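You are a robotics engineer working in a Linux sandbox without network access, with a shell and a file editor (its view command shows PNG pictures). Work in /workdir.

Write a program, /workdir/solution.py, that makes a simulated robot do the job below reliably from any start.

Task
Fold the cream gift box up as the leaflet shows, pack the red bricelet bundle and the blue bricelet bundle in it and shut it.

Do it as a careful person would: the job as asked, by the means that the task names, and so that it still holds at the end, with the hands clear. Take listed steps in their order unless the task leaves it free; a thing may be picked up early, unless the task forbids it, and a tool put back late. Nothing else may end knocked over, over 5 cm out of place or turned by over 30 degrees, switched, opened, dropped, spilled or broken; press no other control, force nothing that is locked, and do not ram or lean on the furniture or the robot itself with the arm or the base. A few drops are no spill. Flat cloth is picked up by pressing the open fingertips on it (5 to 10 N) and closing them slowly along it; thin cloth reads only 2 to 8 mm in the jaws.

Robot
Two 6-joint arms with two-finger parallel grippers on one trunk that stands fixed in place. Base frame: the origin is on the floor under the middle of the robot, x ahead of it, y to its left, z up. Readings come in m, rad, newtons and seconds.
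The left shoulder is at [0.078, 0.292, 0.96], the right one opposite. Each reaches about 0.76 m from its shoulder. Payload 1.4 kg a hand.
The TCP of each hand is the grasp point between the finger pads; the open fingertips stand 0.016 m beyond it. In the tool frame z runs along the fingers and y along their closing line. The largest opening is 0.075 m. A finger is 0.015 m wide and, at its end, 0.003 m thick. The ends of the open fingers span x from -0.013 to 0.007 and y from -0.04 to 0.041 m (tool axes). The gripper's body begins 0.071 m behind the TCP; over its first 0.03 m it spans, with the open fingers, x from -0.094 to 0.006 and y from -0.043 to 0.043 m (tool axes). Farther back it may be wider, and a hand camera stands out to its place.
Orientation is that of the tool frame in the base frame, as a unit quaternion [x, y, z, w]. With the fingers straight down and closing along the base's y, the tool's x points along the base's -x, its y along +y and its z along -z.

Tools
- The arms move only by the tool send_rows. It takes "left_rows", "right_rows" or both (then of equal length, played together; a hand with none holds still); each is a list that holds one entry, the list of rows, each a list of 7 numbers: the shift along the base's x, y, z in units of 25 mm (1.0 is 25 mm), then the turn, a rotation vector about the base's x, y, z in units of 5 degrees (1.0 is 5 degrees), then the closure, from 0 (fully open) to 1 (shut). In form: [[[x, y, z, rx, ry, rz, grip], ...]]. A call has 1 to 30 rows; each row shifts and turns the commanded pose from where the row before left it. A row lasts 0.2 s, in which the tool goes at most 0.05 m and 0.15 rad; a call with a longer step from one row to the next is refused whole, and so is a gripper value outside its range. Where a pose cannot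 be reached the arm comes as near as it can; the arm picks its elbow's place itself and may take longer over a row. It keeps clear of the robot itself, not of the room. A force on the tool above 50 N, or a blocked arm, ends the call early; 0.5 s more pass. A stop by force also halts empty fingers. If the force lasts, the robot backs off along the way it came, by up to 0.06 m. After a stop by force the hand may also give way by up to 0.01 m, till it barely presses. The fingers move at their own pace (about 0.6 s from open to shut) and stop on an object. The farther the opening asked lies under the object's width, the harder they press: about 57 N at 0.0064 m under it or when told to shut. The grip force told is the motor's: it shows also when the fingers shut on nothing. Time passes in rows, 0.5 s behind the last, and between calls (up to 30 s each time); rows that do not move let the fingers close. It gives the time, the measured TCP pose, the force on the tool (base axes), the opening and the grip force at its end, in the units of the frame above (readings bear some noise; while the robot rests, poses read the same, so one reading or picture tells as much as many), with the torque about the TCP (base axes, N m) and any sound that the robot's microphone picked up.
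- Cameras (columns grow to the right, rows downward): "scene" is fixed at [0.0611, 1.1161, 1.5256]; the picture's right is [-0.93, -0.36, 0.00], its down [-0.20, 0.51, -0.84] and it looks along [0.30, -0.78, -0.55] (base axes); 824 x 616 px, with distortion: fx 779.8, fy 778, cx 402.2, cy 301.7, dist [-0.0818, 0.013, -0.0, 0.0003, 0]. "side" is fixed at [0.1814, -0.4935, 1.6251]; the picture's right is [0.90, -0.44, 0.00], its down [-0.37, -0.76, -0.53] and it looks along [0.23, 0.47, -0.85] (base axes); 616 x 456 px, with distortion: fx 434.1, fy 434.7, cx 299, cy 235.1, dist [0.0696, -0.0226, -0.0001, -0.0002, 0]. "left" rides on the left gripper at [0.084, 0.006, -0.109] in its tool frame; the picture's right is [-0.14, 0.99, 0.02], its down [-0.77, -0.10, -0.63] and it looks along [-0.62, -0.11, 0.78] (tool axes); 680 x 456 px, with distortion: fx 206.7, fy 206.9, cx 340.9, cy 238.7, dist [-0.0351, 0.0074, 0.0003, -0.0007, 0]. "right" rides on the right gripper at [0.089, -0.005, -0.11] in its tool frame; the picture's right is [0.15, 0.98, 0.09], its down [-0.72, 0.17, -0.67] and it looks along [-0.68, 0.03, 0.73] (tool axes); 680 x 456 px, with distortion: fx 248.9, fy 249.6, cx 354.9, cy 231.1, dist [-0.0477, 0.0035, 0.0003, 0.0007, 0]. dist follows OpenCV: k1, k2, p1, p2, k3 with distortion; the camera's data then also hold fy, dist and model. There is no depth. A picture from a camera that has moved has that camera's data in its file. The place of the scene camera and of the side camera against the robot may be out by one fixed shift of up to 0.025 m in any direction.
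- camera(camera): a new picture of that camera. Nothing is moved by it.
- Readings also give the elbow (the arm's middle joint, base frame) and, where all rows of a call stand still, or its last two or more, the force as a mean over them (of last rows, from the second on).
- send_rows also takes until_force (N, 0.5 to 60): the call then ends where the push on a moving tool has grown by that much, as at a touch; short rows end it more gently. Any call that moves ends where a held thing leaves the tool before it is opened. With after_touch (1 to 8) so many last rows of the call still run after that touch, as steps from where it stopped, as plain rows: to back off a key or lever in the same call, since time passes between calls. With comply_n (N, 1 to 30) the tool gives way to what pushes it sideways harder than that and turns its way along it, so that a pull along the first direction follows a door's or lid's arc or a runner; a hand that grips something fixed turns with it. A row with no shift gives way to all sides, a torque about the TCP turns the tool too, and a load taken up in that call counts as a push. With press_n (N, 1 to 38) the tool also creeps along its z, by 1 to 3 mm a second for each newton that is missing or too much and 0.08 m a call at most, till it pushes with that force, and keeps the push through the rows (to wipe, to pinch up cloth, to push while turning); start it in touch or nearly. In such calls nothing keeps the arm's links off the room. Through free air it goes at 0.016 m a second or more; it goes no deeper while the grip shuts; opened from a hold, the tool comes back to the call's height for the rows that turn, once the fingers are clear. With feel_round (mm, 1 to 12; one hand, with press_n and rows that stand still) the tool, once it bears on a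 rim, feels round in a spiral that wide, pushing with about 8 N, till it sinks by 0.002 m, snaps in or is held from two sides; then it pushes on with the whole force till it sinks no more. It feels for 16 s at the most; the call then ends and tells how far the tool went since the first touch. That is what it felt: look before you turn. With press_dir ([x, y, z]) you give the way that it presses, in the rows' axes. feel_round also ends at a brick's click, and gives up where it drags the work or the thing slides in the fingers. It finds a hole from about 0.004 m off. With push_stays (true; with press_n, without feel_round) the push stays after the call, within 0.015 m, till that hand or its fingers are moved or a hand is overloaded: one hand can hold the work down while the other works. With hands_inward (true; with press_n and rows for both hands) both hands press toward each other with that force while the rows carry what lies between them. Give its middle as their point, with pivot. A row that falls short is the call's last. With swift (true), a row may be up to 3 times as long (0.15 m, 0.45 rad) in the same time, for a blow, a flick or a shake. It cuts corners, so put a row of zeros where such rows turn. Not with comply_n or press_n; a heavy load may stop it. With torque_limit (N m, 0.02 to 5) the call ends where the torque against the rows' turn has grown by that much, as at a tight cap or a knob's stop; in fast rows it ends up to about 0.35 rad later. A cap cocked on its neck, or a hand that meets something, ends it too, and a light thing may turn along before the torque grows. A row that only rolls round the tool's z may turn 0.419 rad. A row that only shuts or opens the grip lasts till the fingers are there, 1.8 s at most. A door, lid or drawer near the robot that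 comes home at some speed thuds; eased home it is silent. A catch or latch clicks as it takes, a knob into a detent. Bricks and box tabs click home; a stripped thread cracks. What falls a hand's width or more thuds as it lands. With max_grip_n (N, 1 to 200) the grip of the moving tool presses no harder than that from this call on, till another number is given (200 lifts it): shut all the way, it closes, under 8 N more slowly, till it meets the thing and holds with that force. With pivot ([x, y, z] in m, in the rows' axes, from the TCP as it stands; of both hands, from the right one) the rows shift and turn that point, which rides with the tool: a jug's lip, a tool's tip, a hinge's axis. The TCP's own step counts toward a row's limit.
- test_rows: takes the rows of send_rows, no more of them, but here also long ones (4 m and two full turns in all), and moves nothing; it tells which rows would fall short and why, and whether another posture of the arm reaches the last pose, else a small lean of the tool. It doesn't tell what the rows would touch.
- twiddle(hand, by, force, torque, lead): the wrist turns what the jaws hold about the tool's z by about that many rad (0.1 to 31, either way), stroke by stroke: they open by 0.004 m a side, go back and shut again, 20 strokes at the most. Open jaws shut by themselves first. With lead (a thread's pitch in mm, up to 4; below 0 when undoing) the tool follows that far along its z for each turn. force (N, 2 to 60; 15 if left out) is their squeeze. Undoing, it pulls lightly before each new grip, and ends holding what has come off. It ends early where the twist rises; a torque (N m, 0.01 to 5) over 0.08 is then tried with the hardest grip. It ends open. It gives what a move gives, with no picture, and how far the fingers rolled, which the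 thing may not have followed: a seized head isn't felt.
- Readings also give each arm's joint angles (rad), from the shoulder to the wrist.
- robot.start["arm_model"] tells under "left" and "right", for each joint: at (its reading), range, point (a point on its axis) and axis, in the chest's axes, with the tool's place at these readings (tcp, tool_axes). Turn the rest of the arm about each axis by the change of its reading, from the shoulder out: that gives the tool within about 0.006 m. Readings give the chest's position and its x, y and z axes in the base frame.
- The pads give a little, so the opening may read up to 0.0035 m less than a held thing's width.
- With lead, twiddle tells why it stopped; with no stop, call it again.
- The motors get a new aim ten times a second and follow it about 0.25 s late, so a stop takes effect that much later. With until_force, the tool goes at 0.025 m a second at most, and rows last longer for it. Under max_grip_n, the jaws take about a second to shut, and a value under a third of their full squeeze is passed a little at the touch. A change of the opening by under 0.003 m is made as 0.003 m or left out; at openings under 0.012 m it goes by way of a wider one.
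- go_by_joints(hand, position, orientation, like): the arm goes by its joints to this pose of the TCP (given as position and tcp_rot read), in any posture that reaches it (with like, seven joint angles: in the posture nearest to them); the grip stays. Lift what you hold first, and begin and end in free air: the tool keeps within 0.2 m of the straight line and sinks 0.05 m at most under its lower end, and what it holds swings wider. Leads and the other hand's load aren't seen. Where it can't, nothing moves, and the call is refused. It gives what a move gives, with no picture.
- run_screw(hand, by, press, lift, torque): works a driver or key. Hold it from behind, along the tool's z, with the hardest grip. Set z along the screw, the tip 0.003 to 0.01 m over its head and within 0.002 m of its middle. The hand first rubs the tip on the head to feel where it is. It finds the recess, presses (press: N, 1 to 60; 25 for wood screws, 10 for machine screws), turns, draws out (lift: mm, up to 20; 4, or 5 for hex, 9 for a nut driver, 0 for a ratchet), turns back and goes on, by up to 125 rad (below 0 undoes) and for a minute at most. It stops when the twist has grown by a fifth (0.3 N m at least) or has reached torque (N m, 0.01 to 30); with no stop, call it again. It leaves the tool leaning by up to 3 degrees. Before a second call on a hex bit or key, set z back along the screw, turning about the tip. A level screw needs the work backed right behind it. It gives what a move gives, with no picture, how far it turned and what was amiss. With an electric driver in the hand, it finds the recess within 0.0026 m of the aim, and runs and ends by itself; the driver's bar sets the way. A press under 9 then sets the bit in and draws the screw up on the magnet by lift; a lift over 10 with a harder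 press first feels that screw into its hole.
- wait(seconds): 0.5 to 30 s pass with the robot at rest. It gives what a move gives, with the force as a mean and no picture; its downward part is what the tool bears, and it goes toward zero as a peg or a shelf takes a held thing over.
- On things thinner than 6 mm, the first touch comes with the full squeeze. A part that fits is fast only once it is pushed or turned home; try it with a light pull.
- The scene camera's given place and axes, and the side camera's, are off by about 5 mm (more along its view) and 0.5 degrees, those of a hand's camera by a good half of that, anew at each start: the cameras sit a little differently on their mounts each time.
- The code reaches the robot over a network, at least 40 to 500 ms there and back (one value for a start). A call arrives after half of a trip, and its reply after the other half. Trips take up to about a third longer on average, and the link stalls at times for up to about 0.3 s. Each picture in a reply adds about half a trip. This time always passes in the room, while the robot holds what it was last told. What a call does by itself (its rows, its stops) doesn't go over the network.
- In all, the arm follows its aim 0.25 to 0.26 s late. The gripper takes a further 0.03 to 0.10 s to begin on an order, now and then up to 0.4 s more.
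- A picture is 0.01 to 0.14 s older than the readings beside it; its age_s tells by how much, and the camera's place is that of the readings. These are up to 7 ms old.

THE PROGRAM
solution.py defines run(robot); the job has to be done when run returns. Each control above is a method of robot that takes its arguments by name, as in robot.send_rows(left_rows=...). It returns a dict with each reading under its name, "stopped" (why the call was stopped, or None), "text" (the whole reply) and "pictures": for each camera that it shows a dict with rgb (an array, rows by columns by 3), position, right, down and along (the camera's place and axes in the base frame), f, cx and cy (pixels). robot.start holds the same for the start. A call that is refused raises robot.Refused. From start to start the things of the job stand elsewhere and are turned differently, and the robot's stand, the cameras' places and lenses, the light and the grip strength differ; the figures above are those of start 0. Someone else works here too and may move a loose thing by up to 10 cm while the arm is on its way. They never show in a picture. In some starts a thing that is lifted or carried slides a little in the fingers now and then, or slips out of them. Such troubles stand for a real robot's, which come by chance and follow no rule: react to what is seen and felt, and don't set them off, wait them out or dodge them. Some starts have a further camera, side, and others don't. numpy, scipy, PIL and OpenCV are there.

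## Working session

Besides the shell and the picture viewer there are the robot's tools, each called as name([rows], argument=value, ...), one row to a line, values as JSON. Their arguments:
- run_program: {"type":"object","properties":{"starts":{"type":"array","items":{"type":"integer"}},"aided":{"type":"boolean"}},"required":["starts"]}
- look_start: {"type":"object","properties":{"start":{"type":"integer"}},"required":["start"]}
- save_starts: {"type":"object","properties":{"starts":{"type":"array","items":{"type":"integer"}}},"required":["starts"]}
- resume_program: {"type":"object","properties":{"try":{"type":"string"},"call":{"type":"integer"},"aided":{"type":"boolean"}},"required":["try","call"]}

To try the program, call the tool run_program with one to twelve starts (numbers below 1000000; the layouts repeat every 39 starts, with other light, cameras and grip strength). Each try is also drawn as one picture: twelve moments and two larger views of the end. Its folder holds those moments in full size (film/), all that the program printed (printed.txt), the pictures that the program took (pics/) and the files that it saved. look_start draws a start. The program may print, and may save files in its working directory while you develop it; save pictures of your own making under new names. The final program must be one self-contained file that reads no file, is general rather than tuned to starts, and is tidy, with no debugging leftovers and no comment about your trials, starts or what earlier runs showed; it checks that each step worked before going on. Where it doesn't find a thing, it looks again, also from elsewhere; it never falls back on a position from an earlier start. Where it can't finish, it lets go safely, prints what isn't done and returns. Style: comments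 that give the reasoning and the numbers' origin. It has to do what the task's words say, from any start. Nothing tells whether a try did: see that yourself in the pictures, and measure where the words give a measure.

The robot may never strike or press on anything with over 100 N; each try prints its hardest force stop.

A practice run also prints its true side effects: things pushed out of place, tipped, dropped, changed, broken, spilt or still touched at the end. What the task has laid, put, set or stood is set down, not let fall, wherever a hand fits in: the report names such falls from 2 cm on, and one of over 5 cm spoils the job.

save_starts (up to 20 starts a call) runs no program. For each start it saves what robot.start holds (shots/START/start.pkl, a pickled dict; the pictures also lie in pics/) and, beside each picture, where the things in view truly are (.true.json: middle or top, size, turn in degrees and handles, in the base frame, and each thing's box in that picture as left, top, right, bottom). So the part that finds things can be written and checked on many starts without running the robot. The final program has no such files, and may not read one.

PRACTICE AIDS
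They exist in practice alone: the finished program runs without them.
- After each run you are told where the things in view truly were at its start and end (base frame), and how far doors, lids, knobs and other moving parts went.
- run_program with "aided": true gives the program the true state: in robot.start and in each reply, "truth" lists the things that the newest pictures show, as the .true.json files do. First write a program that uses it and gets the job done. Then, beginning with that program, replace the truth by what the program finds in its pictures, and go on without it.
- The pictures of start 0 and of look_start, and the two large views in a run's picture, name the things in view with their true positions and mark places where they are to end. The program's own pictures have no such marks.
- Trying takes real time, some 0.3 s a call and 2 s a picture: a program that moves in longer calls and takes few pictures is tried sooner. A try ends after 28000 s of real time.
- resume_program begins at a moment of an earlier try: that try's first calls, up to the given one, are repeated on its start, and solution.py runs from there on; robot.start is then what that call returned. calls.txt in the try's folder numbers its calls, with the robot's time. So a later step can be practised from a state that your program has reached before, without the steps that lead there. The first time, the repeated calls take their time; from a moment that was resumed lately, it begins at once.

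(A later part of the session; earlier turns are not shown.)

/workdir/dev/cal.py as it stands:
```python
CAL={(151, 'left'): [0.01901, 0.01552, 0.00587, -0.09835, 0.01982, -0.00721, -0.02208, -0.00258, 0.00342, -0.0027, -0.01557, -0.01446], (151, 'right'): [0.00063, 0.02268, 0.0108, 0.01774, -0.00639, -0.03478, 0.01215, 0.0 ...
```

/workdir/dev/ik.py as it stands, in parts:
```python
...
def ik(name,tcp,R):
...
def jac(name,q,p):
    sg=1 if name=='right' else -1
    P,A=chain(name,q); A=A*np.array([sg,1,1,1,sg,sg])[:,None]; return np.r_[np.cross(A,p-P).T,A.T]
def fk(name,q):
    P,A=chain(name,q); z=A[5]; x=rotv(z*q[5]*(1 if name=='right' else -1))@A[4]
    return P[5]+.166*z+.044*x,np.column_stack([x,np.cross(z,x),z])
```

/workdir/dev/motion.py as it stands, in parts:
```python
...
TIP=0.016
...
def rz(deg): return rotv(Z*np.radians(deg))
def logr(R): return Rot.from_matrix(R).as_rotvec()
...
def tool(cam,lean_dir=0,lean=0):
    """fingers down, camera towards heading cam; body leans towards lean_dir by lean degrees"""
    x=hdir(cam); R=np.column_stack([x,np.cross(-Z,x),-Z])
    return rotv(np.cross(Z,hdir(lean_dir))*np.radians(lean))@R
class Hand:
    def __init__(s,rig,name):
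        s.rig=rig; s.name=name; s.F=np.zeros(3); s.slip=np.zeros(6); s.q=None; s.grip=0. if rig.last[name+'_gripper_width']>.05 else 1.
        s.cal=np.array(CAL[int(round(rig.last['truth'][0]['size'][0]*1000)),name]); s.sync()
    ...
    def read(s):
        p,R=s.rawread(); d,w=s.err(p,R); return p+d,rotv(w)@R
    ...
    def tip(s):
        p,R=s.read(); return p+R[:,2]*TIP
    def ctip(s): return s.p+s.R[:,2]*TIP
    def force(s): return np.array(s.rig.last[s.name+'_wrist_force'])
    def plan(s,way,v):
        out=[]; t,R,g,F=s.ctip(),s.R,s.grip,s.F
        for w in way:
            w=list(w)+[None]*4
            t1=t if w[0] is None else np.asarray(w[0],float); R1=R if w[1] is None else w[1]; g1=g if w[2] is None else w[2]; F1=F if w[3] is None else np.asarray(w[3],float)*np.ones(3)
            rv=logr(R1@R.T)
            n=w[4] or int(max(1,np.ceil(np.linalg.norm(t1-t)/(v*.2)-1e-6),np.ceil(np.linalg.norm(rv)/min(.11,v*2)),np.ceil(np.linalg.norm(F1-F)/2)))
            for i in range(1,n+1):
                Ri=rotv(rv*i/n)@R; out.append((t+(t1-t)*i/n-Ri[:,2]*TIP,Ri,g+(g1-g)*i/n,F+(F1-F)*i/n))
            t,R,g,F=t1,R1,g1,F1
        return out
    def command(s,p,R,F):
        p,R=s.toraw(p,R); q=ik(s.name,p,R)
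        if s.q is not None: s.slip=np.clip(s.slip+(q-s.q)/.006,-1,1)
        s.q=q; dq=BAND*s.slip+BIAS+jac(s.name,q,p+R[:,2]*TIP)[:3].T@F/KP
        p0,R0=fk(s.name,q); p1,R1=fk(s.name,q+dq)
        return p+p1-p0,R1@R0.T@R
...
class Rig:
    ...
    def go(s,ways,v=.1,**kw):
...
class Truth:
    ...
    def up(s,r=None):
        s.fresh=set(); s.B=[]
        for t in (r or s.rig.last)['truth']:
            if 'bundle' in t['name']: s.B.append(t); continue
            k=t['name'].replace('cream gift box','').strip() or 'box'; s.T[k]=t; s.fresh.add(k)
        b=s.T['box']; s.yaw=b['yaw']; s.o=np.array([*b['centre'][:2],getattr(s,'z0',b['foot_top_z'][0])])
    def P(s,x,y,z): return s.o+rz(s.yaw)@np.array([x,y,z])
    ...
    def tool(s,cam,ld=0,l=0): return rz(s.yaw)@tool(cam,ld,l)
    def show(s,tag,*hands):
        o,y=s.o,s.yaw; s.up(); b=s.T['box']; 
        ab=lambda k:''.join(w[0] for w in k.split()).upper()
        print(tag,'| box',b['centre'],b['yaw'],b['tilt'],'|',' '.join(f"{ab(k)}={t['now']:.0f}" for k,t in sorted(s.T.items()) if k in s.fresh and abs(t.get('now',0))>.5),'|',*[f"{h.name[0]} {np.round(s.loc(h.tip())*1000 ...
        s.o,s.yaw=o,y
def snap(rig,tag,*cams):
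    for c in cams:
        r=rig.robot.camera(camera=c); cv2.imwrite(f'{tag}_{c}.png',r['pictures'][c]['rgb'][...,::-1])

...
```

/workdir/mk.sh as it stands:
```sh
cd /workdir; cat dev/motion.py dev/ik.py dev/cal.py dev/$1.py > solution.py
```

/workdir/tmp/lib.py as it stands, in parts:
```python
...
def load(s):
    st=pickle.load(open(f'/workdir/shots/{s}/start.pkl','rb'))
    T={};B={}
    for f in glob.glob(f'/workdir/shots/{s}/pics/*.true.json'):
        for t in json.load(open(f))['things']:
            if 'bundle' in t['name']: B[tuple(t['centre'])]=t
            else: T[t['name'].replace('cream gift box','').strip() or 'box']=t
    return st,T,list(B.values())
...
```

View /workdir/tmp/m.png

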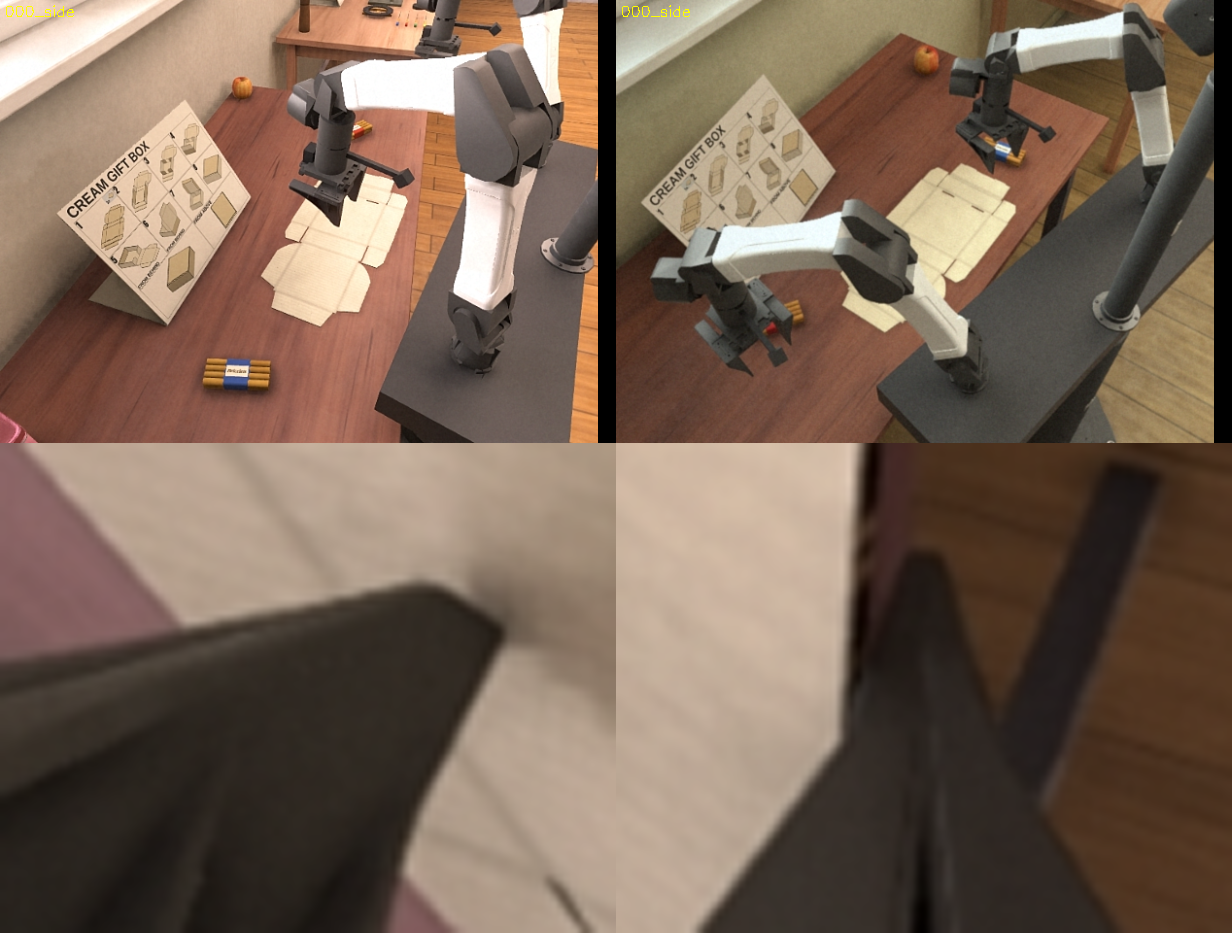

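```bash
cd /workdir && python3 - <<'E'
s=open('dev/motion.py').read()
s=s.replace("s.rig=rig; s.name=name;","s.rig=rig; s.name=name; s.off=np.array([0,0,TIP]);")
s=s.replace("p,R=s.read(); return p+R[:,2]*TIP","p,R=s.read(); return p+R@s.off").replace("return s.p+s.R[:,2]*TIP","return s.p+s.R@s.off").replace("-Ri[:,2]*TIP","-Ri@s.off").replace("p+R[:,2]*TIP)[:3]","p+R@s.off)[:3]")
open('dev/motion.py','w').write(s)
E
cat > dev/e5.py <<'E'
def main(robot):
    rig=Rig(robot); L,R=rig.L,rig.R; T=Truth(rig); W,D,H=T.W,T.D,T.H; print(W,D,H)
    f=-(D/2+2*H+.0048)
    R.off=np.array([0,-.0375,TIP])
    rig.go({L:[(T.P(.0,-.03,.08),T.tool(180,90,15),1),(T.P(.0,-.03,.015),)],R:[(T.P(0,f-.01,.1),T.tool(180,-90,20),0)]},v=.15)
    rig.go({L:[(T.P(.0,-.03,-.002),),(None,None,None,-16*Z)]},v=.03); T.show('hold',L)
    for lean,pre,dn in ((8,4,2),(8,8,3),(25,4,2),(25,8,3),(45,8,3),(45,14,6),(60,14,6)):
        T.up(); Rt=T.tool(180,-90,lean); p=T.P(0,f-.008,.005); e=rz(T.yaw)[:,1]
        rig.go({R:[(R.ctip()+Z*.02,None,0,0),(p+Z*.03,Rt,0,0),(p,)]},v=.15)
        rig.go({R:[(p-Z*.007,),(None,None,None,-Z*dn)]},v=.02)
        rig.go({R:[(p-Z*.007+e*.008,None,None,e*pre-Z*dn,10)],L:[(None,None,None,-16*Z-e*max(pre-4,0),10)]},v=.02); T.show(f'lean {lean} push {pre}',R)
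        c=R.ctip()
        for h in (.003,.008,.02):
            rig.go({R:[(c+Z*h,None,None,e*pre,8)]},v=.005); T.show(f'  up',R)
        if T.T['front wall']['now']>3: 
            snap(rig,f'a{lean}_{pre}','right')
            rig.go({R:[(R.tip(),None,None,0)]}); T.show(f'  unload',R)
        rig.go({R:[(R.tip()-e*.03,None,None,0)],L:[(None,None,None,-16*Z)]})
E
sh mk.sh e5
```

```text
(no output)
```

run_program(starts=[9], aided=true)

```text
start 9: the program ran to its end; ended at 103 s after 53 calls; force stops 0; side effects: gift box is still touched; picture: runs/014_start9/film.png
truly, at the start (base frame, m): cream gift box middle [0.405, -0.016, 0.738], turned 6.0 degrees; bricelet bundle middle [0.553, -0.382, 0.749], turned -113.0 degrees; cream gift box inside top [0.405, -0.015, 0.739], turned 6.0 degrees; bricelet bundle middle [0.401, 0.48, 0.749], turned -152.0 degrees; cream gift box lid middle [0.384, 0.196, 0.738], turned to 0.0 degrees (shut 90.0, open 0.0); cream gift box left lid wing middle [0.293, 0.191, 0.738], turned to 0.0 degrees (shut 90.0, open 0.0); cream gift box back wall middle [0.394, 0.093, 0.738], turned to -0.0 degrees (shut 90.0, open 0.0); cream gift box left back ear middle [0.294, 0.082, 0.738], turned to 0.0 degrees (shut 90.0, open 0.0); cream gift box lid flap middle [0.375, 0.296, 0.738], turned to 0.0 degrees (shut 90.0, open 0.0); cream gift box right lid wing middle [0.475, 0.209, 0.738], turned to 0.0 degrees (shut 90.0, open 0.0); cream gift box right back ear middle [0.495, 0.102, 0.738], turned to 0.0 degrees (shut 90.0, open 0.0); cream gift box left side middle [0.304, -0.026, 0.738], turned to -0.0 degrees (shut 90.0, open 0.0); cream gift box right side middle [0.506, -0.007, 0.738], turned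 to -0.0 degrees (shut 90.0, open 0.0); cream gift box front wall middle [0.416, -0.125, 0.738], turned to -0.0 degrees (shut 90.0, open 0.0); cream gift box left front ear middle [0.315, -0.134, 0.738], turned to -0.0 degrees (shut 90.0, open 0.0); cream gift box inner wall middle [0.421, -0.182, 0.738], turned to -0.0 degrees (shut 90.0, open 0.0)
truly, at the end (base frame, m): cream gift box middle [0.41, -0.03, 0.738], turned 5.0 degrees; bricelet bundle middle [0.553, -0.382, 0.749], turned -113.0 degrees; cream gift box inside top [0.41, -0.028, 0.739], turned 5.0 degrees; bricelet bundle middle [0.401, 0.48, 0.749], turned -152.0 degrees; cream gift box inner wall middle [0.426, -0.196, 0.738], turned to 0.3 degrees (shut 90.0, open 0.0); cream gift box wall top middle [0.423, -0.167, 0.738], turned to 0.2 degrees (shut 90.0, open 0.0); cream gift box front wall middle [0.42, -0.139, 0.738], turned to 0.0 degrees (shut 90.0, open 0.0); cream gift box right side middle [0.511, -0.02, 0.738], turned to 0.0 degrees (shut 90.0, open 0.0); cream gift box left side middle [0.309, -0.039, 0.738], turned to 0.0 degrees (shut 90.0, open 0.0); cream gift box right front ear middle [0.521, -0.128, 0.738], turned to 0.0 degrees (shut 90.0, open 0.0); cream gift box left front ear middle [0.319, -0.147, 0.738], turned to 0.0 degrees (shut 90.0, open 0.0); cream gift box back wall middle [0.4, 0.079, 0.738], turned to 0.0 degrees (shut 90.0, open 0.0); cream gift box right back ear middle [0.501, 0.088, 0.738], turned to 0.0 degrees (shut 90.0, open 0.0); cream gift box left back ear middle [0.299, 0.069, 0.738], turned to 0.0 degrees (shut 90.0, open 0.0); cream gift box lid middle [0.39, 0.183, 0.738], turned to -0.0 degrees (shut 90.0, open 0.0); cream gift box right lid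 wing middle [0.48, 0.195, 0.738], turned to 0.0 degrees (shut 90.0, open 0.0)
truly, parts that move: cream gift box lid turns from 90 (shut) to 0 (open) degrees: 0 at the start, 0 to 0 on the way, -0 at the end; cream gift box left lid wing turns from 90 (shut) to 0 (open) degrees: 0 at the start, 0 to 0 on the way, 0 at the end; cream gift box back wall turns from 90 (shut) to 0 (open) degrees: -0 at the start, -0 to -0 on the way, 0 at the end; cream gift box left back ear turns from 90 (shut) to 0 (open) degrees: 0 at the start, 0 to 0 on the way, 0 at the end; cream gift box lid flap turns from 90 (shut) to 0 (open) degrees: 0 at the start, 0 to 0 on the way, 0 at the end; cream gift box right lid wing turns from 90 (shut) to 0 (open) degrees: 0 at the start, 0 to 0 on the way, 0 at the end; cream gift box right back ear turns from 90 (shut) to 0 (open) degrees: 0 at the start, 0 to 0 on the way, 0 at the end; cream gift box left side turns from 90 (shut) to 0 (open) degrees: -0 at the start, -0 to -0 on the way, 0 at the end
0.151 0.168 0.05125427165470634
hold | box [0.405, -0.016, 0.738] 6.0 0 |  | l [0, -26, -3] F[-3, 4, 18]
lean 8 push 4 | box [0.405, -0.016, 0.738] 6.0 0 |  | r [-3, -186, -4] F[-4, -4, 1]
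  up | box [0.405, -0.016, 0.738] 6.0 0 | FW=1 | r [-3, -186, -2] F[1, -3, -2]
  up | box [0.405, -0.016, 0.738] 6.0 0 | FW=4 IW=1 WT=2 | r [-3, -186, 6] F[-2, -3, -2]
  up | box [0.405, -0.016, 0.738] 6.0 0 | FW=8 IW=3 WT=4 | r [-2, -185, 17] F[-1, -2, -2]
  unload | box [0.405, -0.016, 0.738] 6.0 0 | IW=1 WT=1 | r [-1, -185, 18] F[0, -2, -2]
lean 8 push 8 | box [0.405, -0.017, 0.738] 6.0 0 | IW=1 WT=1 | r [-5, -184, -5] F[-6, -7, 3]
  up | box [0.405, -0.017, 0.738] 6.0 0 | IW=1 WT=1 | r [-4, -184, -4] F[-2, -8, 0]
  up | box [0.405, -0.017, 0.738] 6.0 0 | IW=1 WT=1 | r [-4, -184, -4] F[-2, -6, -1]
  up | box [0.405, -0.017, 0.738] 6.0 0 | IW=1 WT=1 | r [-4, -184, -4] F[-3, -7, 0]
lean 25 push 4 | box [0.405, -0.017, 0.738] 6.0 0 | IW=1 WT=1 | r [-3, -195, -6] F[1, -8, 16]
  up | box [0.405, -0.017, 0.738] 6.0 0 | IW=1 WT=1 | r [-2, -195, -5] F[3, -7, 9]
  up | box [0.405, -0.017, 0.738] 6.0 0 | IW=1 WT=1 | r [-2, -196, -4] F[2, -8, 6]
  up | box [0.405, -0.016, 0.738] 6.0 0 |  | r [-3, -186, -3] F[3, -4, 0]
lean 25 push 8 | box [0.405, -0.016, 0.738] 6.0 0 |  | r [-7, -194, -6] F[-1, -12, 17]
  up | box [0.405, -0.017, 0.738] 6.0 0 |  | r [-7, -193, -5] F[0, -13, 11]
  up | box [0.405, -0.016, 0.738] 6.0 0 |  | r [-5, -184, -4] F[1, -9, 7]
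  up | box [0.405, -0.016, 0.738] 6.0 0 |  | r [-5, -185, -3] F[4, -9, 0]
lean 45 push 8 | box [0.405, -0.016, 0.738] 6.0 0 |  | r [-5, -196, -4] F[-1, -15, 13]
  up | box [0.405, -0.016, 0.738] 6.0 0 |  | r [-4, -184, -3] F[0, -8, 7]
  up | box [0.405, -0.016, 0.738] 6.0 0 |  | r [-4, -184, -3] F[3, -9, 4]
  up | box [0.405, -0.016, 0.738] 6.0 0 |  | r [-4, -184, -2] F[4, -9, 0]
lean 45 push 14 | box [0.409, -0.025, 0.738] 6.0 0 |  | r [-7, -182, -4] F[1, -19, 14]
  up | box [0.409, -0.025, 0.738] 5.0 0 |  | r [-5, -181, -3] F[1, -18, 8]
  up | box [0.409, -0.025, 0.738] 5.0 0 |  | r [-5, -181, -2] F[3, -20, 5]
  up | box [0.409, -0.025, 0.738] 5.0 0 |  | r [-4, -181, -1] F[2, -16, 0]
lean 60 push 14 | box [0.41, -0.03, 0.738] 5.0 0 |  | r [0, -182, -4] F[-1, -15, 12]
  up | box [0.41, -0.03, 0.738] 5.0 0 |  | r [0, -182, -2] F[4, -18, 4]
  up | box [0.41, -0.03, 0.738] 5.0 0 |  | r [-2, -182, -2] F[3, -17, 2]
  up | box [0.41, -0.03, 0.738] 5.0 0 |  | r [-5, -181, -1] F[3, -17, -2]
```

```bash
cd /workdir && cat > tmp/lg.py <<'E'
import pickle,sys,numpy as np
np.set_printoptions(precision=0,suppress=True,linewidth=200)
L=pickle.load(open(sys.argv[1]+'/log.pkl','rb')); h=sys.argv[2]; q=None; n=0
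for e in L:
    if e[0]=='cmd' and e[1]==h: q=e[2]
    if e[0]=='read':
        n+=1
        if q is not None and int(sys.argv[3])<=n<=int(sys.argv[4]): print(n,(q*1000).astype(int),((q-np.array(e[1][h+'_joint angles']))*1000).astype(int),np.array(e[1][h+'_wrist_force']))
E
python3 tmp/lg.py runs/014_start9 right 1 26
```

```text
Traceback (most recent call last):
  File "/workdir/tmp/lg.py", line 8, in <module>
    if q is not None and int(sys.argv[3])<=n<=int(sys.argv[4]): print(n,(q*1000).astype(int),((q-np.array(e[1][h+'_joint angles']))*1000).astype(int),np.array(e[1][h+'_wrist_force']))
                                                                                               ~^~~~~~~~~~~~~~~~~~~~~~~~~~~~~~~~~~
ValueError: operands could not be broadcast together with shapes (6,) (7,) 
```

```bash
cd /workdir && sed -i "s/np.array(e\[1\]\[h+'_joint angles'\])/np.delete(e[1][h+'_joint angles'],2)/" tmp/lg.py && python3 tmp/lg.py runs/014_start9 right 1 26
```

```text
1 [ 152  596 1532  951 1219   80] [  5  10  -3 -13  -7   3] [-1. -0.  0.]
2 [ 152  596 1532  951 1219   80] [  2  10  -3 -11  -7   3] [-3.  0.  0.]
3 [ 252  781 1653  665 1443  179] [ 2 11  9 -4  1  1] [ 1. -1.  2.]
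4 [ 252  806 1661  638 1442  178] [ 2 15  6 -9  2  0] [1. 0. 4.]
5 [ 289  807 1639  622 1369  215] [ 15  13  -6 -28 -52  14] [-4. -5.  1.]
6 [ 289  775 1631  647 1370  216] [ 15 -16  -7 -15 -51  12] [ 2. -3. -2.]
7 [ 289  752 1623  665 1370  216] [ 15 -20  -8 -20 -51  14] [-2. -3. -2.]
8 [ 289  725 1611  699 1370  216] [ 13 -21 -16 -12 -48  14] [-1. -2. -2.]
9 [ 287  724 1639  699 1443  215] [  3 -19  11  -9   3   7] [ 0. -2. -2.]
10 [ 204  715 1660  713 1442  129] [ -4 -14   5   4   2  -8] [ 7.  2. -2.]
11 [ 252  781 1653  665 1442  179] [ 2 15  7 -1  2  6] [0. 0. 2.]
12 [ 252  810 1663  635 1441  177] [  1  19   8 -15   1   2] [-2. -1.  5.]
13 [ 308  810 1638  602 1296  232] [  34   16   -7  -48 -115   28] [-5. -8.  3.]
14 [ 308  773 1627  630 1297  234] [  34  -18  -18  -22 -114   30] [-1. -8. -0.]
15 [ 308  750 1620  648 1297  234] [  34  -41  -25   -4 -114   30] [-2. -6. -1.]
16 [ 308  724 1608  682 1297  234] [  34  -67  -37   29 -114   30] [-2. -8.  0.]
17 [ 205  784 1690  629 1442  130] [-30  -6  27  -5  68 -38] [ 2.  6. 14.]
18 [ 106  782 1673  661 1132   30] [ -3 -13   4  15  -5  -7] [-2. -1. 10.]
19 [ 106  808 1680  634 1141   26] [  1   0  22 -21  20 -10] [-3. -2. 16.]
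20 [ 154  802 1683  621 1069   76] [ 41  -3  25 -29 -57  10] [ 2. -8. 16.]
21 [ 154  769 1675  646 1060   80] [ 39 -28   8   2 -70  10] [ 4. -7.  9.]
22 [ 154  750 1668  664 1060   80] [ 37 -45   1  20 -73  10] [ 3. -7.  6.]
23 [ 154  723 1648  699 1060   80] [ 16 -68 -20  57 -60  14] [ 3. -4. -0.]
24 [  65  798 1684  654 1134  -14] [-27 -11  14  12  78 -37] [-3.  3. 12.]
25 [ 118  782 1673  660 1132   44] [  8 -15   0   4   8   0] [-5. -2. 11.]
26 [ 118  812 1682  630 1145   39] [  8   6  17 -32  19  -5] [-3. -3. 18.]
```

```bash
cd /workdir && python3 - <<'E'
import pickle
L=[e[1] for e in pickle.load(open('runs/014_start9/log.pkl','rb')) if e[0]=='read']
for n in (13,16): print(n,L[n-1]['text'][:1300],[k for k in L[n-1]])
for n in range(1,20): print(n,L[n-1]['time'],L[n-1]['right_position'],L[n-1]['right_wrist_torque'],L[n-1]['right_gripper_width'])
E
sed -n 12,19p runs/014_start9/calls.txt | cut -c1-400
```

```text
13 time: 25.4
left_position: [0.4101, -0.0306, 0.754]
left_tcp_rot: [-0.05, 0.994, -0.092, -0.026]
left_wrist_force: [-5.0, 7.9, 18.1]
left_wrist_torque: [-0.09, -0.15, -0.02]
left_gripper_width: 0.0
left_finger_force: 45.3
left_joint angles: [0.635, 1.11, 0.0, 1.063, 0.894, 1.395, 0.742]
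left_elbow: [0.266, 0.148, 1.0769]
right_position: [0.4171, -0.1631, 0.758]
right_tcp_rot: [-0.037, 0.996, 0.083, 0.006]
right_wrist_force: [-5.0, -7.8, 3.3]
right_wrist_torque: [-0.24, -0.13, 0.04]
right_gripper_width: 0.075
right_finger_force: 0.3
right_joint angles: [0.274, 0.794, 0.0, 1.646, 0.651, 1.412, 0.204]
right_elbow: [0.2599, -0.244, 1.145]
left joints allow a turn about the tool's z of: [0.175, -1.222]
right joints allow a turn about the tool's z of: [1.745, -0.175]
chest position: [-0.0002, -0.0001, 0.9599]
chest axes: [[1.0, 0.0, 0.0003], [0.0, 1.0, 0.0], [-0.0003, 0.0, 1.0]] ['stopped', 'text', 'time', 'left_position', 'left_tcp_rot', 'left_wrist_force', 'left_wrist_torque', 'left_gripper_width', 'left_finger_force', 'left_joint angles', 'left_elbow', 'right_position', 'right_tcp_rot', 'right_wrist_force', 'right_wrist_torque', 'right_gripper_width', 'right_finger_force', 'right_joint angles', 'right_elbow', "left joints allow a turn about the tool's z of", "right joints allow a turn about the tool's z of", 'chest position', 'chest axes', 'truth']
16 time: 32.1
left_position: [0.4101, -0.0306, 0.754]
left_tcp_rot: [-0.05, 0.994, -0.092, -0.026]
left_wrist_force: [-4.9, 8.2, 17.7]
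left_wrist_torque: [-0.11, -0.22, 0.03]
left_gripper_width: 0.0
left_finger_force: 44.7
left_joint angles: [0.635, 1.11, 0.0, 1.063, 0.894, 1.395, 0.742]
left_elbow: [0.266, 0.148, 1.0769]
right_position: [0.4176, -0.1632, 0.759]
right_tcp_rot: [-0.037, 0.996, 0.083, 0.006]
right_wrist_force: [-2.0, -7.5, 0.0]
right_wrist_torque: [-0.17, -0.01, 0.0]
right_gripper_width: 0.075
right_finger_force: 0.0
right_joint angles: [0.274, 0.792, 0.0, 1.646, 0.653, 1.412, 0.204]
right_elbow: [0.26, -0.2437, 1.1459]
right joints allow a turn about the tool's z of: [1.745, 0.0]
chest position: [-0.0002, -0.0001, 0.9599]
chest axes: [[1.0, 0.0, 0.0003], [0.0, 1.0, 0.0], [-0.0003, 0.0, 1.0]] ['stopped', 'text', 'time', 'left_position', 'left_tcp_rot', 'left_wrist_force', 'left_wrist_torque', 'left_gripper_width', 'left_finger_force', 'left_joint angles', 'left_elbow', 'right_position', 'right_tcp_rot', 'right_wrist_force', 'right_wrist_torque', 'right_gripper_width', 'right_finger_force', 'right_joint angles', 'right_elbow', "right joints allow a turn about the tool's z of", 'chest position', 'chest axes', 'truth']
1 3.0 [0.4221, -0.1864, 0.8712] [-0.08, 0.03, 0.07] 0.075
2 5.9 [0.4223, -0.1854, 0.8712] [-0.08, 0.0, 0.06] 0.075
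3 7.5 [0.4225, -0.177, 0.7662] [0.04, 0.07, 0.07] 0.075
4 8.7 [0.4201, -0.1777, 0.7568] [-0.14, 0.02, 0.04] 0.075
5 11.3 [0.4183, -0.1646, 0.758] [-0.07, -0.07, 0.05] 0.075
6 13.5 [0.4187, -0.1646, 0.7602] [-0.05, -0.01, 0.03] 0.075
7 15.7 [0.4187, -0.1644, 0.7687] [-0.08, -0.11, -0.02] 0.075
8 17.9 [0.4187, -0.1632, 0.7799] [-0.08, 0.0, 0.01] 0.075
9 19.1 [0.4194, -0.1626, 0.7803] [0.05, -0.01, 0.02] 0.075
10 20.1 [0.4225, -0.1949, 0.7803] [0.01, 0.0, -0.06] 0.075
11 21.3 [0.4238, -0.177, 0.7676] [-0.03, 0.08, 0.04] 0.075
12 22.7 [0.4193, -0.1779, 0.7565] [-0.12, -0.1, 0.03] 0.075
13 25.4 [0.4171, -0.1631, 0.758] [-0.24, -0.13, 0.04] 0.075
14 27.7 [0.4176, -0.1632, 0.759] [-0.14, 0.0, -0.04] 0.075
15 29.9 [0.4176, -0.1632, 0.759] [-0.15, -0.01, 0.0] 0.075
16 32.1 [0.4176, -0.1632, 0.759] [-0.17, -0.01, 0.0] 0.075
17 33.5 [0.4188, -0.1729, 0.757] [-0.52, 0.0, -0.04] 0.0745
18 35.1 [0.4215, -0.1882, 0.7654] [-0.36, -0.12, 0.02] 0.0747
19 36.4 [0.4214, -0.1881, 0.7648] [-0.52, -0.14, 0.02] 0.0745
12 21.3 s send_rows
13 22.7 s send_rows
14 25.4 s send_rows
15 27.7 s send_rows
16 29.9 s send_rows
17 32.1 s send_rows
18 33.5 s send_rows
19 35.1 s send_rows
```

```bash
cd /workdir && cat > tmp/lg2.py <<'E'
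import pickle,sys,numpy as np
exec(open('/workdir/dev/motion.py').read()); exec(open('/workdir/dev/ik.py').read())
L=pickle.load(open(sys.argv[1]+'/log.pkl','rb')); h=sys.argv[2]; q=None; n=0; i=lambda v:np.round(np.asarray(v)).astype(int).tolist(); moved=False
for e in L:
    if e[0]=='cmd' and e[1]==h: q=e[2]; moved=True
    if e[0]=='read':
        n+=1; r=e[1]
        if q is not None and int(sys.argv[3])<=n<=int(sys.argv[4]):
            p=np.array(r[h+'_position']); qr=ik(h,p,Rot.from_quat(r[h+'_tcp_rot']).as_matrix())
            qc=qr-jac(h,qr,p).T@np.r_[r[h+'_wrist_force'],r[h+'_wrist_torque']]/KP+BIAS
            a,A=fk(h,q); b,B=fk(h,qc)
            print(n,'*' if moved else ' ','lead',i((a-p)*1000),'hidden',i((b-a)*1000),i(logr(B@A.T)*1000),'F',i(r[h+'_wrist_force']))
        moved=False
E
python3 tmp/lg2.py runs/014_start9 right 3 45
```

```text
3 * lead [-4, -1, -5] hidden [-2, 2, 1] [4, 13, -2] F [1, -1, 2]
4 * lead [-4, -1, -7] hidden [-5, -2, 0] [-6, 26, -2] F [1, 0, 4]
5 * lead [1, 16, -3] hidden [31, 10, 12] [45, -115, -9] F [-4, -5, 1]
6 * lead [4, 17, 9] hidden [-13, -3, -2] [-5, 60, -2] F [2, -3, -2]
7 * lead [7, 18, 11] hidden [10, 2, 0] [16, -29, -3] F [-2, -3, -2]
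8 * lead [8, 17, 13] hidden [5, -4, -2] [-6, -14, -5] F [-1, -2, -2]
9 * lead [1, 1, 5] hidden [-1, 7, 2] [28, 17, 5] F [0, -2, -2]
10 * lead [-1, -3, 4] hidden [-48, -8, 1] [-40, 201, 9] F [7, 2, -2]
11 * lead [-6, -1, -7] hidden [7, -2, 3] [-4, -21, 3] F [0, 0, 2]
12 * lead [-4, 0, -9] hidden [12, 6, 2] [25, -44, 2] F [-2, -1, 5]
13 * lead [0, 34, 0] hidden [40, 8, 11] [46, -150, -14] F [-5, -8, 3]
14 * lead [4, 36, 15] hidden [14, 8, 0] [39, -51, 4] F [-1, -8, 0]
15 * lead [6, 37, 26] hidden [14, -1, -12] [10, -46, -5] F [-2, -6, -1]
16 * lead [7, 37, 38] hidden [15, 4, -25] [25, -49, -3] F [-2, -8, 0]
17 * lead [-2, -25, -5] hidden [-30, -7, -26] [-43, 119, 13] F [2, 6, 14]
18 * lead [-2, -2, 5] hidden [10, 0, -23] [-19, -44, 8] F [-2, -1, 10]
19 * lead [-4, -3, -6] hidden [12, 1, -25] [-7, -48, 10] F [-3, -2, 16]
20 * lead [-9, 23, 1] hidden [-14, -1, -26] [8, 63, 12] F [2, -8, 16]
21 * lead [-6, 25, 15] hidden [-28, -2, -25] [4, 128, 3] F [4, -7, 9]
22 * lead [-4, 25, 23] hidden [-22, 2, -26] [18, 106, -2] F [3, -7, 6]
23 * lead [3, 16, 36] hidden [-23, 1, -28] [5, 107, 4] F [3, -4, 0]
24 * lead [-2, -23, -4] hidden [19, -3, -25] [-38, -77, 12] F [-3, 3, 12]
25 * lead [1, 2, 5] hidden [33, -4, -22] [-12, -133, 4] F [-5, -2, 11]
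26 * lead [-1, 0, -8] hidden [19, 0, -25] [-3, -82, 16] F [-3, -3, 18]
27 * lead [-9, 38, 5] hidden [-5, 0, -24] [16, 28, 5] F [1, -12, 17]
28 * lead [-5, 41, 21] hidden [-13, 4, -25] [32, 72, 0] F [1, -13, 11]
29 * lead [-4, 32, 28] hidden [-18, 1, -29] [11, 86, 0] F [2, -9, 7]
30 * lead [0, 33, 42] hidden [-30, 1, -28] [7, 140, 5] F [5, -8, 0]
31 * lead [-2, -21, -4] hidden [-2, -6, -25] [-33, 7, 20] F [0, 4, 10]
32 * lead [2, 1, 6] hidden [33, -11, -31] [-47, -160, 7] F [-7, -2, 11]
33 * lead [0, -2, -10] hidden [-5, -3, -23] [-12, 20, 18] F [0, -3, 12]
34 * lead [-10, 34, 9] hidden [-5, -1, -26] [18, 24, 11] F [1, -15, 13]
35 * lead [-7, 26, 25] hidden [-3, -6, -30] [-15, 14, 11] F [1, -8, 7]
36 * lead [-8, 26, 30] hidden [-19, 1, -23] [16, 110, 3] F [4, -9, 4]
37 * lead [-6, 26, 42] hidden [-21, 2, -24] [26, 130, 2] F [4, -9, 0]
38 * lead [4, -21, 1] hidden [38, -20, -34] [-83, -176, 7] F [-7, 7, 8]
39 * lead [1, 3, 6] hidden [31, -11, -30] [-44, -162, 22] F [-6, -2, 11]
40 * lead [-3, -3, -18] hidden [19, -11, -29] [-36, -79, 10] F [-4, -3, 18]
41 * lead [-19, 46, 12] hidden [-10, -1, -23] [9, 53, 15] F [3, -19, 14]
42 * lead [-15, 52, 38] hidden [-11, -2, -26] [15, 67, 5] F [2, -18, 8]
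43 * lead [-15, 52, 43] hidden [-17, 4, -21] [37, 102, 4] F [4, -20, 5]
44 * lead [-14, 52, 55] hidden [-8, 0, -21] [41, 75, -10] F [3, -16, 0]
45 * lead [4, -19, 1] hidden [29, -15, -33] [-66, -137, 14] F [-5, 6, 8]
```

```bash
cd /workdir
cat > dev/e5.py <<'E'
def main(robot):
    rig=Rig(robot); L,R=rig.L,rig.R; T=Truth(rig); W,D,H=T.W,T.D,T.H; print(W,D,H)
    R.off=np.array([0,.0375,TIP]); hp=T.P(-W/2+.015,.06,0)
    Rt=T.tool(-90,-118,17)
    rig.go({L:[(hp+Z*.08,T.tool(180,90,25),1),(hp+Z*.015,)],R:[(T.P(-W/2-H-.01,-.05,.1),Rt,0)]},v=.15)
    rig.go({L:[(hp-Z*.002,),(None,None,None,-16*Z)]},v=.03); T.show('hold',L)
    for pre,dn in ((5,2),(8,3),(11,3)):
        T.up(); p=T.P(-W/2-H-.006,-.05,.005); e=rz(T.yaw)[:,0]
        rig.go({R:[(R.ctip()+Z*.02,None,0,0),(p+Z*.03,Rt,0,0),(p,)]},v=.15)
        rig.go({R:[(p-Z*.007,),(None,None,None,-Z*dn)]},v=.02)
        rig.go({R:[(p-Z*.007+e*.008,None,None,e*pre-Z*dn,10)],L:[(None,None,None,-16*Z-e*max(pre-6,0),10)]},v=.02); T.show(f'push {pre}',R)
        c=R.tip(); a0=0
        for a1 in (6,15,25,35,45,55):
            rig.go({R:[(c+H*(e*(1-np.cos(a))+Z*np.sin(a)),None,None,pre*(e*np.cos(a)-Z*np.sin(a))+(Z*np.cos(a)+e*np.sin(a))*min(2,a*10),1) for a in np.radians(np.arange(a0,a1+.1,2))]}); T.show(f'  up {a1}',R); a0=a1
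            if a1>10 and T.T['left side']['now']<a1/4: break
        rig.go({R:[(R.tip(),None,None,0),(R.tip()-e*.03,)],L:[(None,None,None,-16*Z)]}); T.show(f'  unload',R)
        if T.T['left side']['now']>10: break
    else: return
    snap(rig,'a','right'); T.up()
    R.off=np.array([0,0,TIP]); Rt=T.tool(-90,-140,28)
    pol=lambda r,a:T.P(-W/2-r*np.cos(np.radians(a)),-.05,r*np.sin(np.radians(a)))
    rig.go({R:[(pol(H+.015,5)+Z*.06,),(None,Rt,1),(pol(H+.015,5),),(pol(H-.005,6),)],L:[(None,None,None,0),(hp+Z*.01,),(T.P(0,.06,.01),),(T.P(0,.06,-.002),),(None,None,None,-14*Z)]})
    a0=15
    for a1 in (60,90,110,130,150):
        rig.go({R:[(pol(.034,a),) for a in range(a0,a1+1,5)]},v=.05); T.show(f'arc {a1}',R); a0=a1-45
        rig.go({R:[(pol(.034,a),) for a in range(a1,a0-1,-15)]},v=.05); T.show(f'   rel')
    snap(rig,'b','right')
    for i in range(2):
        rig.last=robot.wait(seconds=25); T.show('wait')
E
sh mk.sh e5
```

```text
(no output)
```

run_program(starts=[9], aided=true)

```text
start 9: the program crashed; ended at 33 s after 18 calls; force stops 0; side effects: gift box is still touched; picture: runs/015_start9/film.png
truly, at the start (base frame, m): cream gift box middle [0.405, -0.016, 0.738], turned 6.0 degrees; bricelet bundle middle [0.553, -0.382, 0.749], turned -113.0 degrees; cream gift box inside top [0.405, -0.015, 0.739], turned 6.0 degrees; bricelet bundle middle [0.401, 0.48, 0.749], turned -152.0 degrees; cream gift box lid middle [0.384, 0.196, 0.738], turned to 0.0 degrees (shut 90.0, open 0.0); cream gift box left lid wing middle [0.293, 0.191, 0.738], turned to 0.0 degrees (shut 90.0, open 0.0); cream gift box back wall middle [0.394, 0.093, 0.738], turned to -0.0 degrees (shut 90.0, open 0.0); cream gift box left back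 ear middle [0.294, 0.082, 0.738], turned to 0.0 degrees (shut 90.0, open 0.0); cream gift box lid flap middle [0.375, 0.296, 0.738], turned to 0.0 degrees (shut 90.0, open 0.0); cream gift box right lid wing middle [0.475, 0.209, 0.738], turned to 0.0 degrees (shut 90.0, open 0.0); cream gift box right back ear middle [0.495, 0.102, 0.738], turned to 0.0 degrees (shut 90.0, open 0.0); cream gift box left side middle [0.304, -0.026, 0.738], turned to -0.0 degrees (shut 90.0, open 0.0); cream gift box right side middle [0.506, -0.007, 0.738], turned to -0.0 degrees (shut 90.0, open 0.0); cream gift box front wall middle [0.416, -0.125, 0.738], turned to -0.0 degrees (shut 90.0, open 0.0); cream gift box left front ear middle [0.315, -0.134, 0.738], turned to -0.0 degrees (shut 90.0, open 0.0); cream gift box inner wall middle [0.421, -0.182, 0.738], turned to -0.0 degrees (shut 90.0, open 0.0)
truly, at the end (base frame, m): cream gift box middle [0.422, 0.003, 0.738], turned 19.0 degrees; bricelet bundle middle [0.553, -0.382, 0.749], turned -113.0 degrees; cream gift box inside top [0.421, 0.004, 0.739], turned 19.0 degrees; bricelet bundle middle [0.401, 0.48, 0.749], turned -152.0 degrees; cream gift box left back ear middle [0.29, 0.072, 0.738], turned to 0.3 degrees (shut 90.0, open 0.0); cream gift box back wall middle [0.385, 0.106, 0.738], turned to 0.0 degrees (shut 90.0, open 0.0); cream gift box front wall middle [0.458, -0.101, 0.738], turned to 0.1 degrees (shut 90.0, open 0.0); cream gift box left side middle [0.326, -0.031, 0.738], turned to 0.0 degrees (shut 90.0, open 0.0); cream gift box wall top middle [0.468, -0.128, 0.738], turned to -0.0 degrees (shut 90.0, open 0.0); cream gift box left front ear middle [0.362, -0.133, 0.738], turned to 0.0 degrees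 (shut 90.0, open 0.0); cream gift box inner wall middle [0.477, -0.155, 0.738], turned to -0.0 degrees (shut 90.0, open 0.0); cream gift box right front ear middle [0.553, -0.066, 0.738], turned to 0.0 degrees (shut 90.0, open 0.0); cream gift box right side middle [0.517, 0.036, 0.738], turned to 0.0 degrees (shut 90.0, open 0.0); cream gift box left lid wing middle [0.264, 0.177, 0.738], turned to 0.0 degrees (shut 90.0, open 0.0); cream gift box lid middle [0.351, 0.204, 0.738], turned to -0.0 degrees (shut 90.0, open 0.0); cream gift box right back ear middle [0.481, 0.139, 0.738], turned to 0.0 degrees (shut 90.0, open 0.0)
truly, parts that move: cream gift box lid turns from 90 (shut) to 0 (open) degrees: 0 at the start, 0 to 0 on the way, -0 at the end; cream gift box left lid wing turns from 90 (shut) to 0 (open) degrees: 0 at the start, 0 to 0 on the way, 0 at the end; cream gift box back wall turns from 90 (shut) to 0 (open) degrees: -0 at the start, -0 to -0 on the way, 0 at the end; cream gift box left back ear turns from 90 (shut) to 0 (open) degrees: 0 at the start, 0 to 0.3 on the way, 0.3 at the end; cream gift box lid flap turns from 90 (shut) to 0 (open) degrees: 0 at the start, 0 to 0 on the way, 0 at the end; cream gift box right lid wing turns from 90 (shut) to 0 (open) degrees: 0 at the start, 0 to 0 on the way, -0 at the end; cream gift box right back ear turns from 90 (shut) to 0 (open) degrees: 0 at the start, 0 to 0 on the way, 0 at the end; cream gift box left side turns from 90 (shut) to 0 (open) degrees: -0 at the start, -0 to -0 on the way, 0 at the end
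0.151 0.168 0.05125427165470634
hold | box [0.405, -0.016, 0.738] 6.0 0 |  | l [-62, 63, -3] F[-2, 4, 20]
push 5 | box [0.407, -0.015, 0.738] 7.0 0 |  | r [-126, -53, 0] F[-9, -3, 5]
  up 6 | box [0.409, -0.013, 0.738] 9.0 0 |  | r [-88, -39, 20] F[1, 0, -2]
  up 15 | box [0.409, -0.013, 0.738] 9.0 0 |  | r [-80, -36, 28] F[-1, 1, -2]
  unload | box [0.409, -0.013, 0.738] 9.0 0 |  | r [-110, -36, 28] F[4, 1, -2]
push 8 | box [0.417, -0.005, 0.738] 14.0 0 |  | r [-124, -49, 1] F[-10, -1, 4]
  up 6 | box [0.419, -0.001, 0.738] 17.0 0 |  | r [-57, -38, 30] F[-1, 1, -3]
  up 15 | box [0.419, -0.001, 0.738] 17.0 0 |  | r [-54, -39, 37] F[0, 1, -3]
  unload | box [0.419, -0.002, 0.738] 17.0 0 |  | r [-84, -35, 37] F[6, 1, -2]
push 11 | box [0.422, 0.003, 0.738] 19.0 0 |  | r [-34, -40, 29] F[4, 2, 0]
Traceback (most recent call last):
  File "solution.py", line 112, in run
    try: main(robot)
         ~~~~^^^^^^^
  File "solution.py", line 157, in main
    rig.go({R:[(c+H*(e*(1-np.cos(a))+Z*np.sin(a)),None,None,pre*(e*np.cos(a)-Z*np.sin(a))+(Z*np.cos(a)+e*np.sin(a))*min(2,a*10),1) for a in np.radians(np.arange(a0,a1+.1,2))]}); T.show(f'  up {a1}',R); a0=a1
    ~~~~~~^^^^^^^^^^^^^^^^^^^^^^^^^^^^^^^^^^^^^^^^^^^^^^^^^^^^^^^^^^^^^^^^^^^^^^^^^^^^^^^^^^^^^^^^^^^^^^^^^^^^^^^^^^^^^^^^^^^^^^^^^^^^^^^^^^^^^^^^^^^^^^^^^^^^^^^^^^^^^^^^^^^^^^
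  File "solution.py", line 65, in go
    s.last=s.robot.send_rows(**a,**kw)
           ~~~~~~~~~~~~~~~~~^^^^^^^^^^
Refused: row 1 steps farther than a row can; nothing moved
```

```bash
cd /workdir && python3 - <<'E'
s=open('dev/e5.py').read()
s=s.replace("hp=T.P(-W/2+.015,.06,0)","hp=T.P(.02,0,0)").replace("T.tool(180,90,25)","T.tool(150,80,32)").replace("-.05,","0,").replace("T.tool(-90,-118,17)","T.tool(-90,-110,24)")
s=s.replace(",L:[(None,None,None,0),(hp+Z*.01,),(T.P(0,.06,.01),),(T.P(0,.06,-.002),),(None,None,None,-14*Z)]","").replace("T.tool(-90,-140,28)","T.tool(-90,-125,35)")
open('dev/e5.py','w').write(s)
E
sh mk.sh e5
```

```text
(no output)
```

run_program(starts=[9], aided=true)

```text
start 9: the program ran to its end; ended at 47 s after 25 calls; force stops 0; side effects: gift box is still touched; picture: runs/016_start9/film.png
truly, at the start (base frame, m): cream gift box middle [0.405, -0.016, 0.738], turned 6.0 degrees; bricelet bundle middle [0.553, -0.382, 0.749], turned -113.0 degrees; cream gift box inside top [0.405, -0.015, 0.739], turned 6.0 degrees; bricelet bundle middle [0.401, 0.48, 0.749], turned -152.0 degrees; cream gift box lid middle [0.384, 0.196, 0.738], turned to 0.0 degrees (shut 90.0, open 0.0); cream gift box left lid wing middle [0.293, 0.191, 0.738], turned to 0.0 degrees (shut 90.0, open 0.0); cream gift box back wall middle [0.394, 0.093, 0.738], turned to -0.0 degrees (shut 90.0, open 0.0); cream gift box left back ear middle [0.294, 0.082, 0.738], turned to 0.0 degrees (shut 90.0, open 0.0); cream gift box lid flap middle [0.375, 0.296, 0.738], turned to 0.0 degrees (shut 90.0, open 0.0); cream gift box right lid wing middle [0.475, 0.209, 0.738], turned to 0.0 degrees (shut 90.0, open 0.0); cream gift box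 right back ear middle [0.495, 0.102, 0.738], turned to 0.0 degrees (shut 90.0, open 0.0); cream gift box left side middle [0.304, -0.026, 0.738], turned to -0.0 degrees (shut 90.0, open 0.0); cream gift box right side middle [0.506, -0.007, 0.738], turned to -0.0 degrees (shut 90.0, open 0.0); cream gift box front wall middle [0.416, -0.125, 0.738], turned to -0.0 degrees (shut 90.0, open 0.0); cream gift box left front ear middle [0.315, -0.134, 0.738], turned to -0.0 degrees (shut 90.0, open 0.0); cream gift box inner wall middle [0.421, -0.182, 0.738], turned to -0.0 degrees (shut 90.0, open 0.0)
truly, at the end (base frame, m): cream gift box middle [0.416, -0.02, 0.738], turned 10.0 degrees; bricelet bundle middle [0.553, -0.382, 0.749], turned -113.0 degrees; cream gift box inside top [0.416, -0.018, 0.739], turned 10.0 degrees; bricelet bundle middle [0.401, 0.48, 0.749], turned -152.0 degrees; cream gift box left side middle [0.316, -0.037, 0.74], turned to 4.9 degrees (shut 90.0, open 0.0); cream gift box right side middle [0.516, -0.002, 0.738], turned to 0.0 degrees (shut 90.0, open 0.0); cream gift box back wall middle [0.398, 0.088, 0.738], turned to 0.0 degrees (shut 90.0, open 0.0); cream gift box left front ear middle [0.335, -0.143, 0.74], turned to 0.0 degrees (shut 90.0, open 0.0); cream gift box front wall middle [0.435, -0.128, 0.738], turned to 0.1 degrees (shut 90.0, open 0.0); cream gift box right back ear middle [0.498, 0.105, 0.738], turned to 0.1 degrees (shut 90.0, open 0.0); cream gift box left back ear middle [0.298, 0.071, 0.74], turned to 0.0 degrees (shut 90.0, open 0.0); cream gift box right front ear middle [0.535, -0.109, 0.738], turned to 0.0 degrees (shut 90.0, open 0.0); cream gift box wall top middle [0.44, -0.156, 0.738], turned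 to -0.0 degrees (shut 90.0, open 0.0); cream gift box inner wall middle [0.445, -0.184, 0.738], turned to -0.0 degrees (shut 90.0, open 0.0); cream gift box lid middle [0.38, 0.191, 0.738], turned to -0.0 degrees (shut 90.0, open 0.0); cream gift box right lid wing middle [0.469, 0.21, 0.738], turned to 0.0 degrees (shut 90.0, open 0.0)
truly, parts that move: cream gift box lid turns from 90 (shut) to 0 (open) degrees: 0 at the start, 0 to 0 on the way, -0 at the end; cream gift box left lid wing turns from 90 (shut) to 0 (open) degrees: 0 at the start, 0 to 0 on the way, 0 at the end; cream gift box back wall turns from 90 (shut) to 0 (open) degrees: -0 at the start, -0 to -0 on the way, 0 at the end; cream gift box left back ear turns from 90 (shut) to 0 (open) degrees: 0 at the start, 0 to 0 on the way, 0 at the end; cream gift box lid flap turns from 90 (shut) to 0 (open) degrees: 0 at the start, 0 to 0 on the way, 0 at the end; cream gift box right lid wing turns from 90 (shut) to 0 (open) degrees: 0 at the start, 0 to 0 on the way, 0 at the end; cream gift box right back ear turns from 90 (shut) to 0 (open) degrees: 0 at the start, 0 to 0.1 on the way, 0.1 at the end; cream gift box left side turns from 90 (shut) to 0 (open) degrees: -0 at the start, -0 to 18.1 on the way, 4.9 at the end
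0.151 0.168 0.05125427165470634
hold | box [0.405, -0.016, 0.738] 6.0 0 |  | l [19, 3, -3] F[2, 0, 18]
push 5 | box [0.405, -0.016, 0.738] 6.0 0 |  | r [-130, -4, 1] F[-10, -3, 8]
  up 6 | box [0.405, -0.016, 0.738] 6.0 0 | LS=4 | r [-124, -3, 6] F[-3, 3, -4]
  up 15 | box [0.405, -0.016, 0.738] 6.0 0 |  | r [-98, 3, 21] F[0, 1, -4]
  unload | box [0.405, -0.016, 0.738] 6.0 0 |  | r [-128, 3, 22] F[6, 3, -1]
push 8 | box [0.406, -0.016, 0.738] 6.0 0 |  | r [-124, -5, 1] F[-10, -1, 8]
  up 6 | box [0.406, -0.017, 0.738] 6.0 0 | LS=4 | r [-123, -4, 6] F[-6, 1, -4]
  up 15 | box [0.406, -0.017, 0.738] 6.0 0 | LS=10 | r [-122, -5, 11] F[-9, 1, -5]
  up 25 | box [0.408, -0.017, 0.738] 6.0 0 | LS=16 | r [-121, -7, 17] F[-8, 1, -6]
  up 35 | box [0.408, -0.018, 0.738] 6.0 0 | LS=1 | r [-60, 6, 47] F[-1, -1, -2]
  unload | box [0.408, -0.018, 0.738] 6.0 0 | LS=1 | r [-89, 6, 47] F[4, 2, -1]
push 11 | box [0.408, -0.018, 0.738] 6.0 0 |  | r [-122, -6, 1] F[-17, -4, 10]
  up 6 | box [0.408, -0.018, 0.738] 6.0 0 | LS=1 | r [-121, -6, 3] F[-11, 0, -3]
  up 15 | box [0.411, -0.018, 0.738] 7.0 0 | LS=8 | r [-121, -5, 10] F[-11, 1, -5]
  up 25 | box [0.412, -0.018, 0.738] 8.0 0 | LS=14 | r [-120, -5, 15] F[-10, 1, -5]
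  up 35 | box [0.416, -0.019, 0.738] 10.0 0 | LS=18 | r [-120, -4, 18] F[-9, 1, -6]
  up 45 | box [0.416, -0.02, 0.738] 10.0 0 | LS=5 | r [-73, -3, 34] F[1, 1, -4]
  unload | box [0.416, -0.02, 0.738] 10.0 0 | LS=5 | r [-104, -2, 33] F[5, 3, -1]
```

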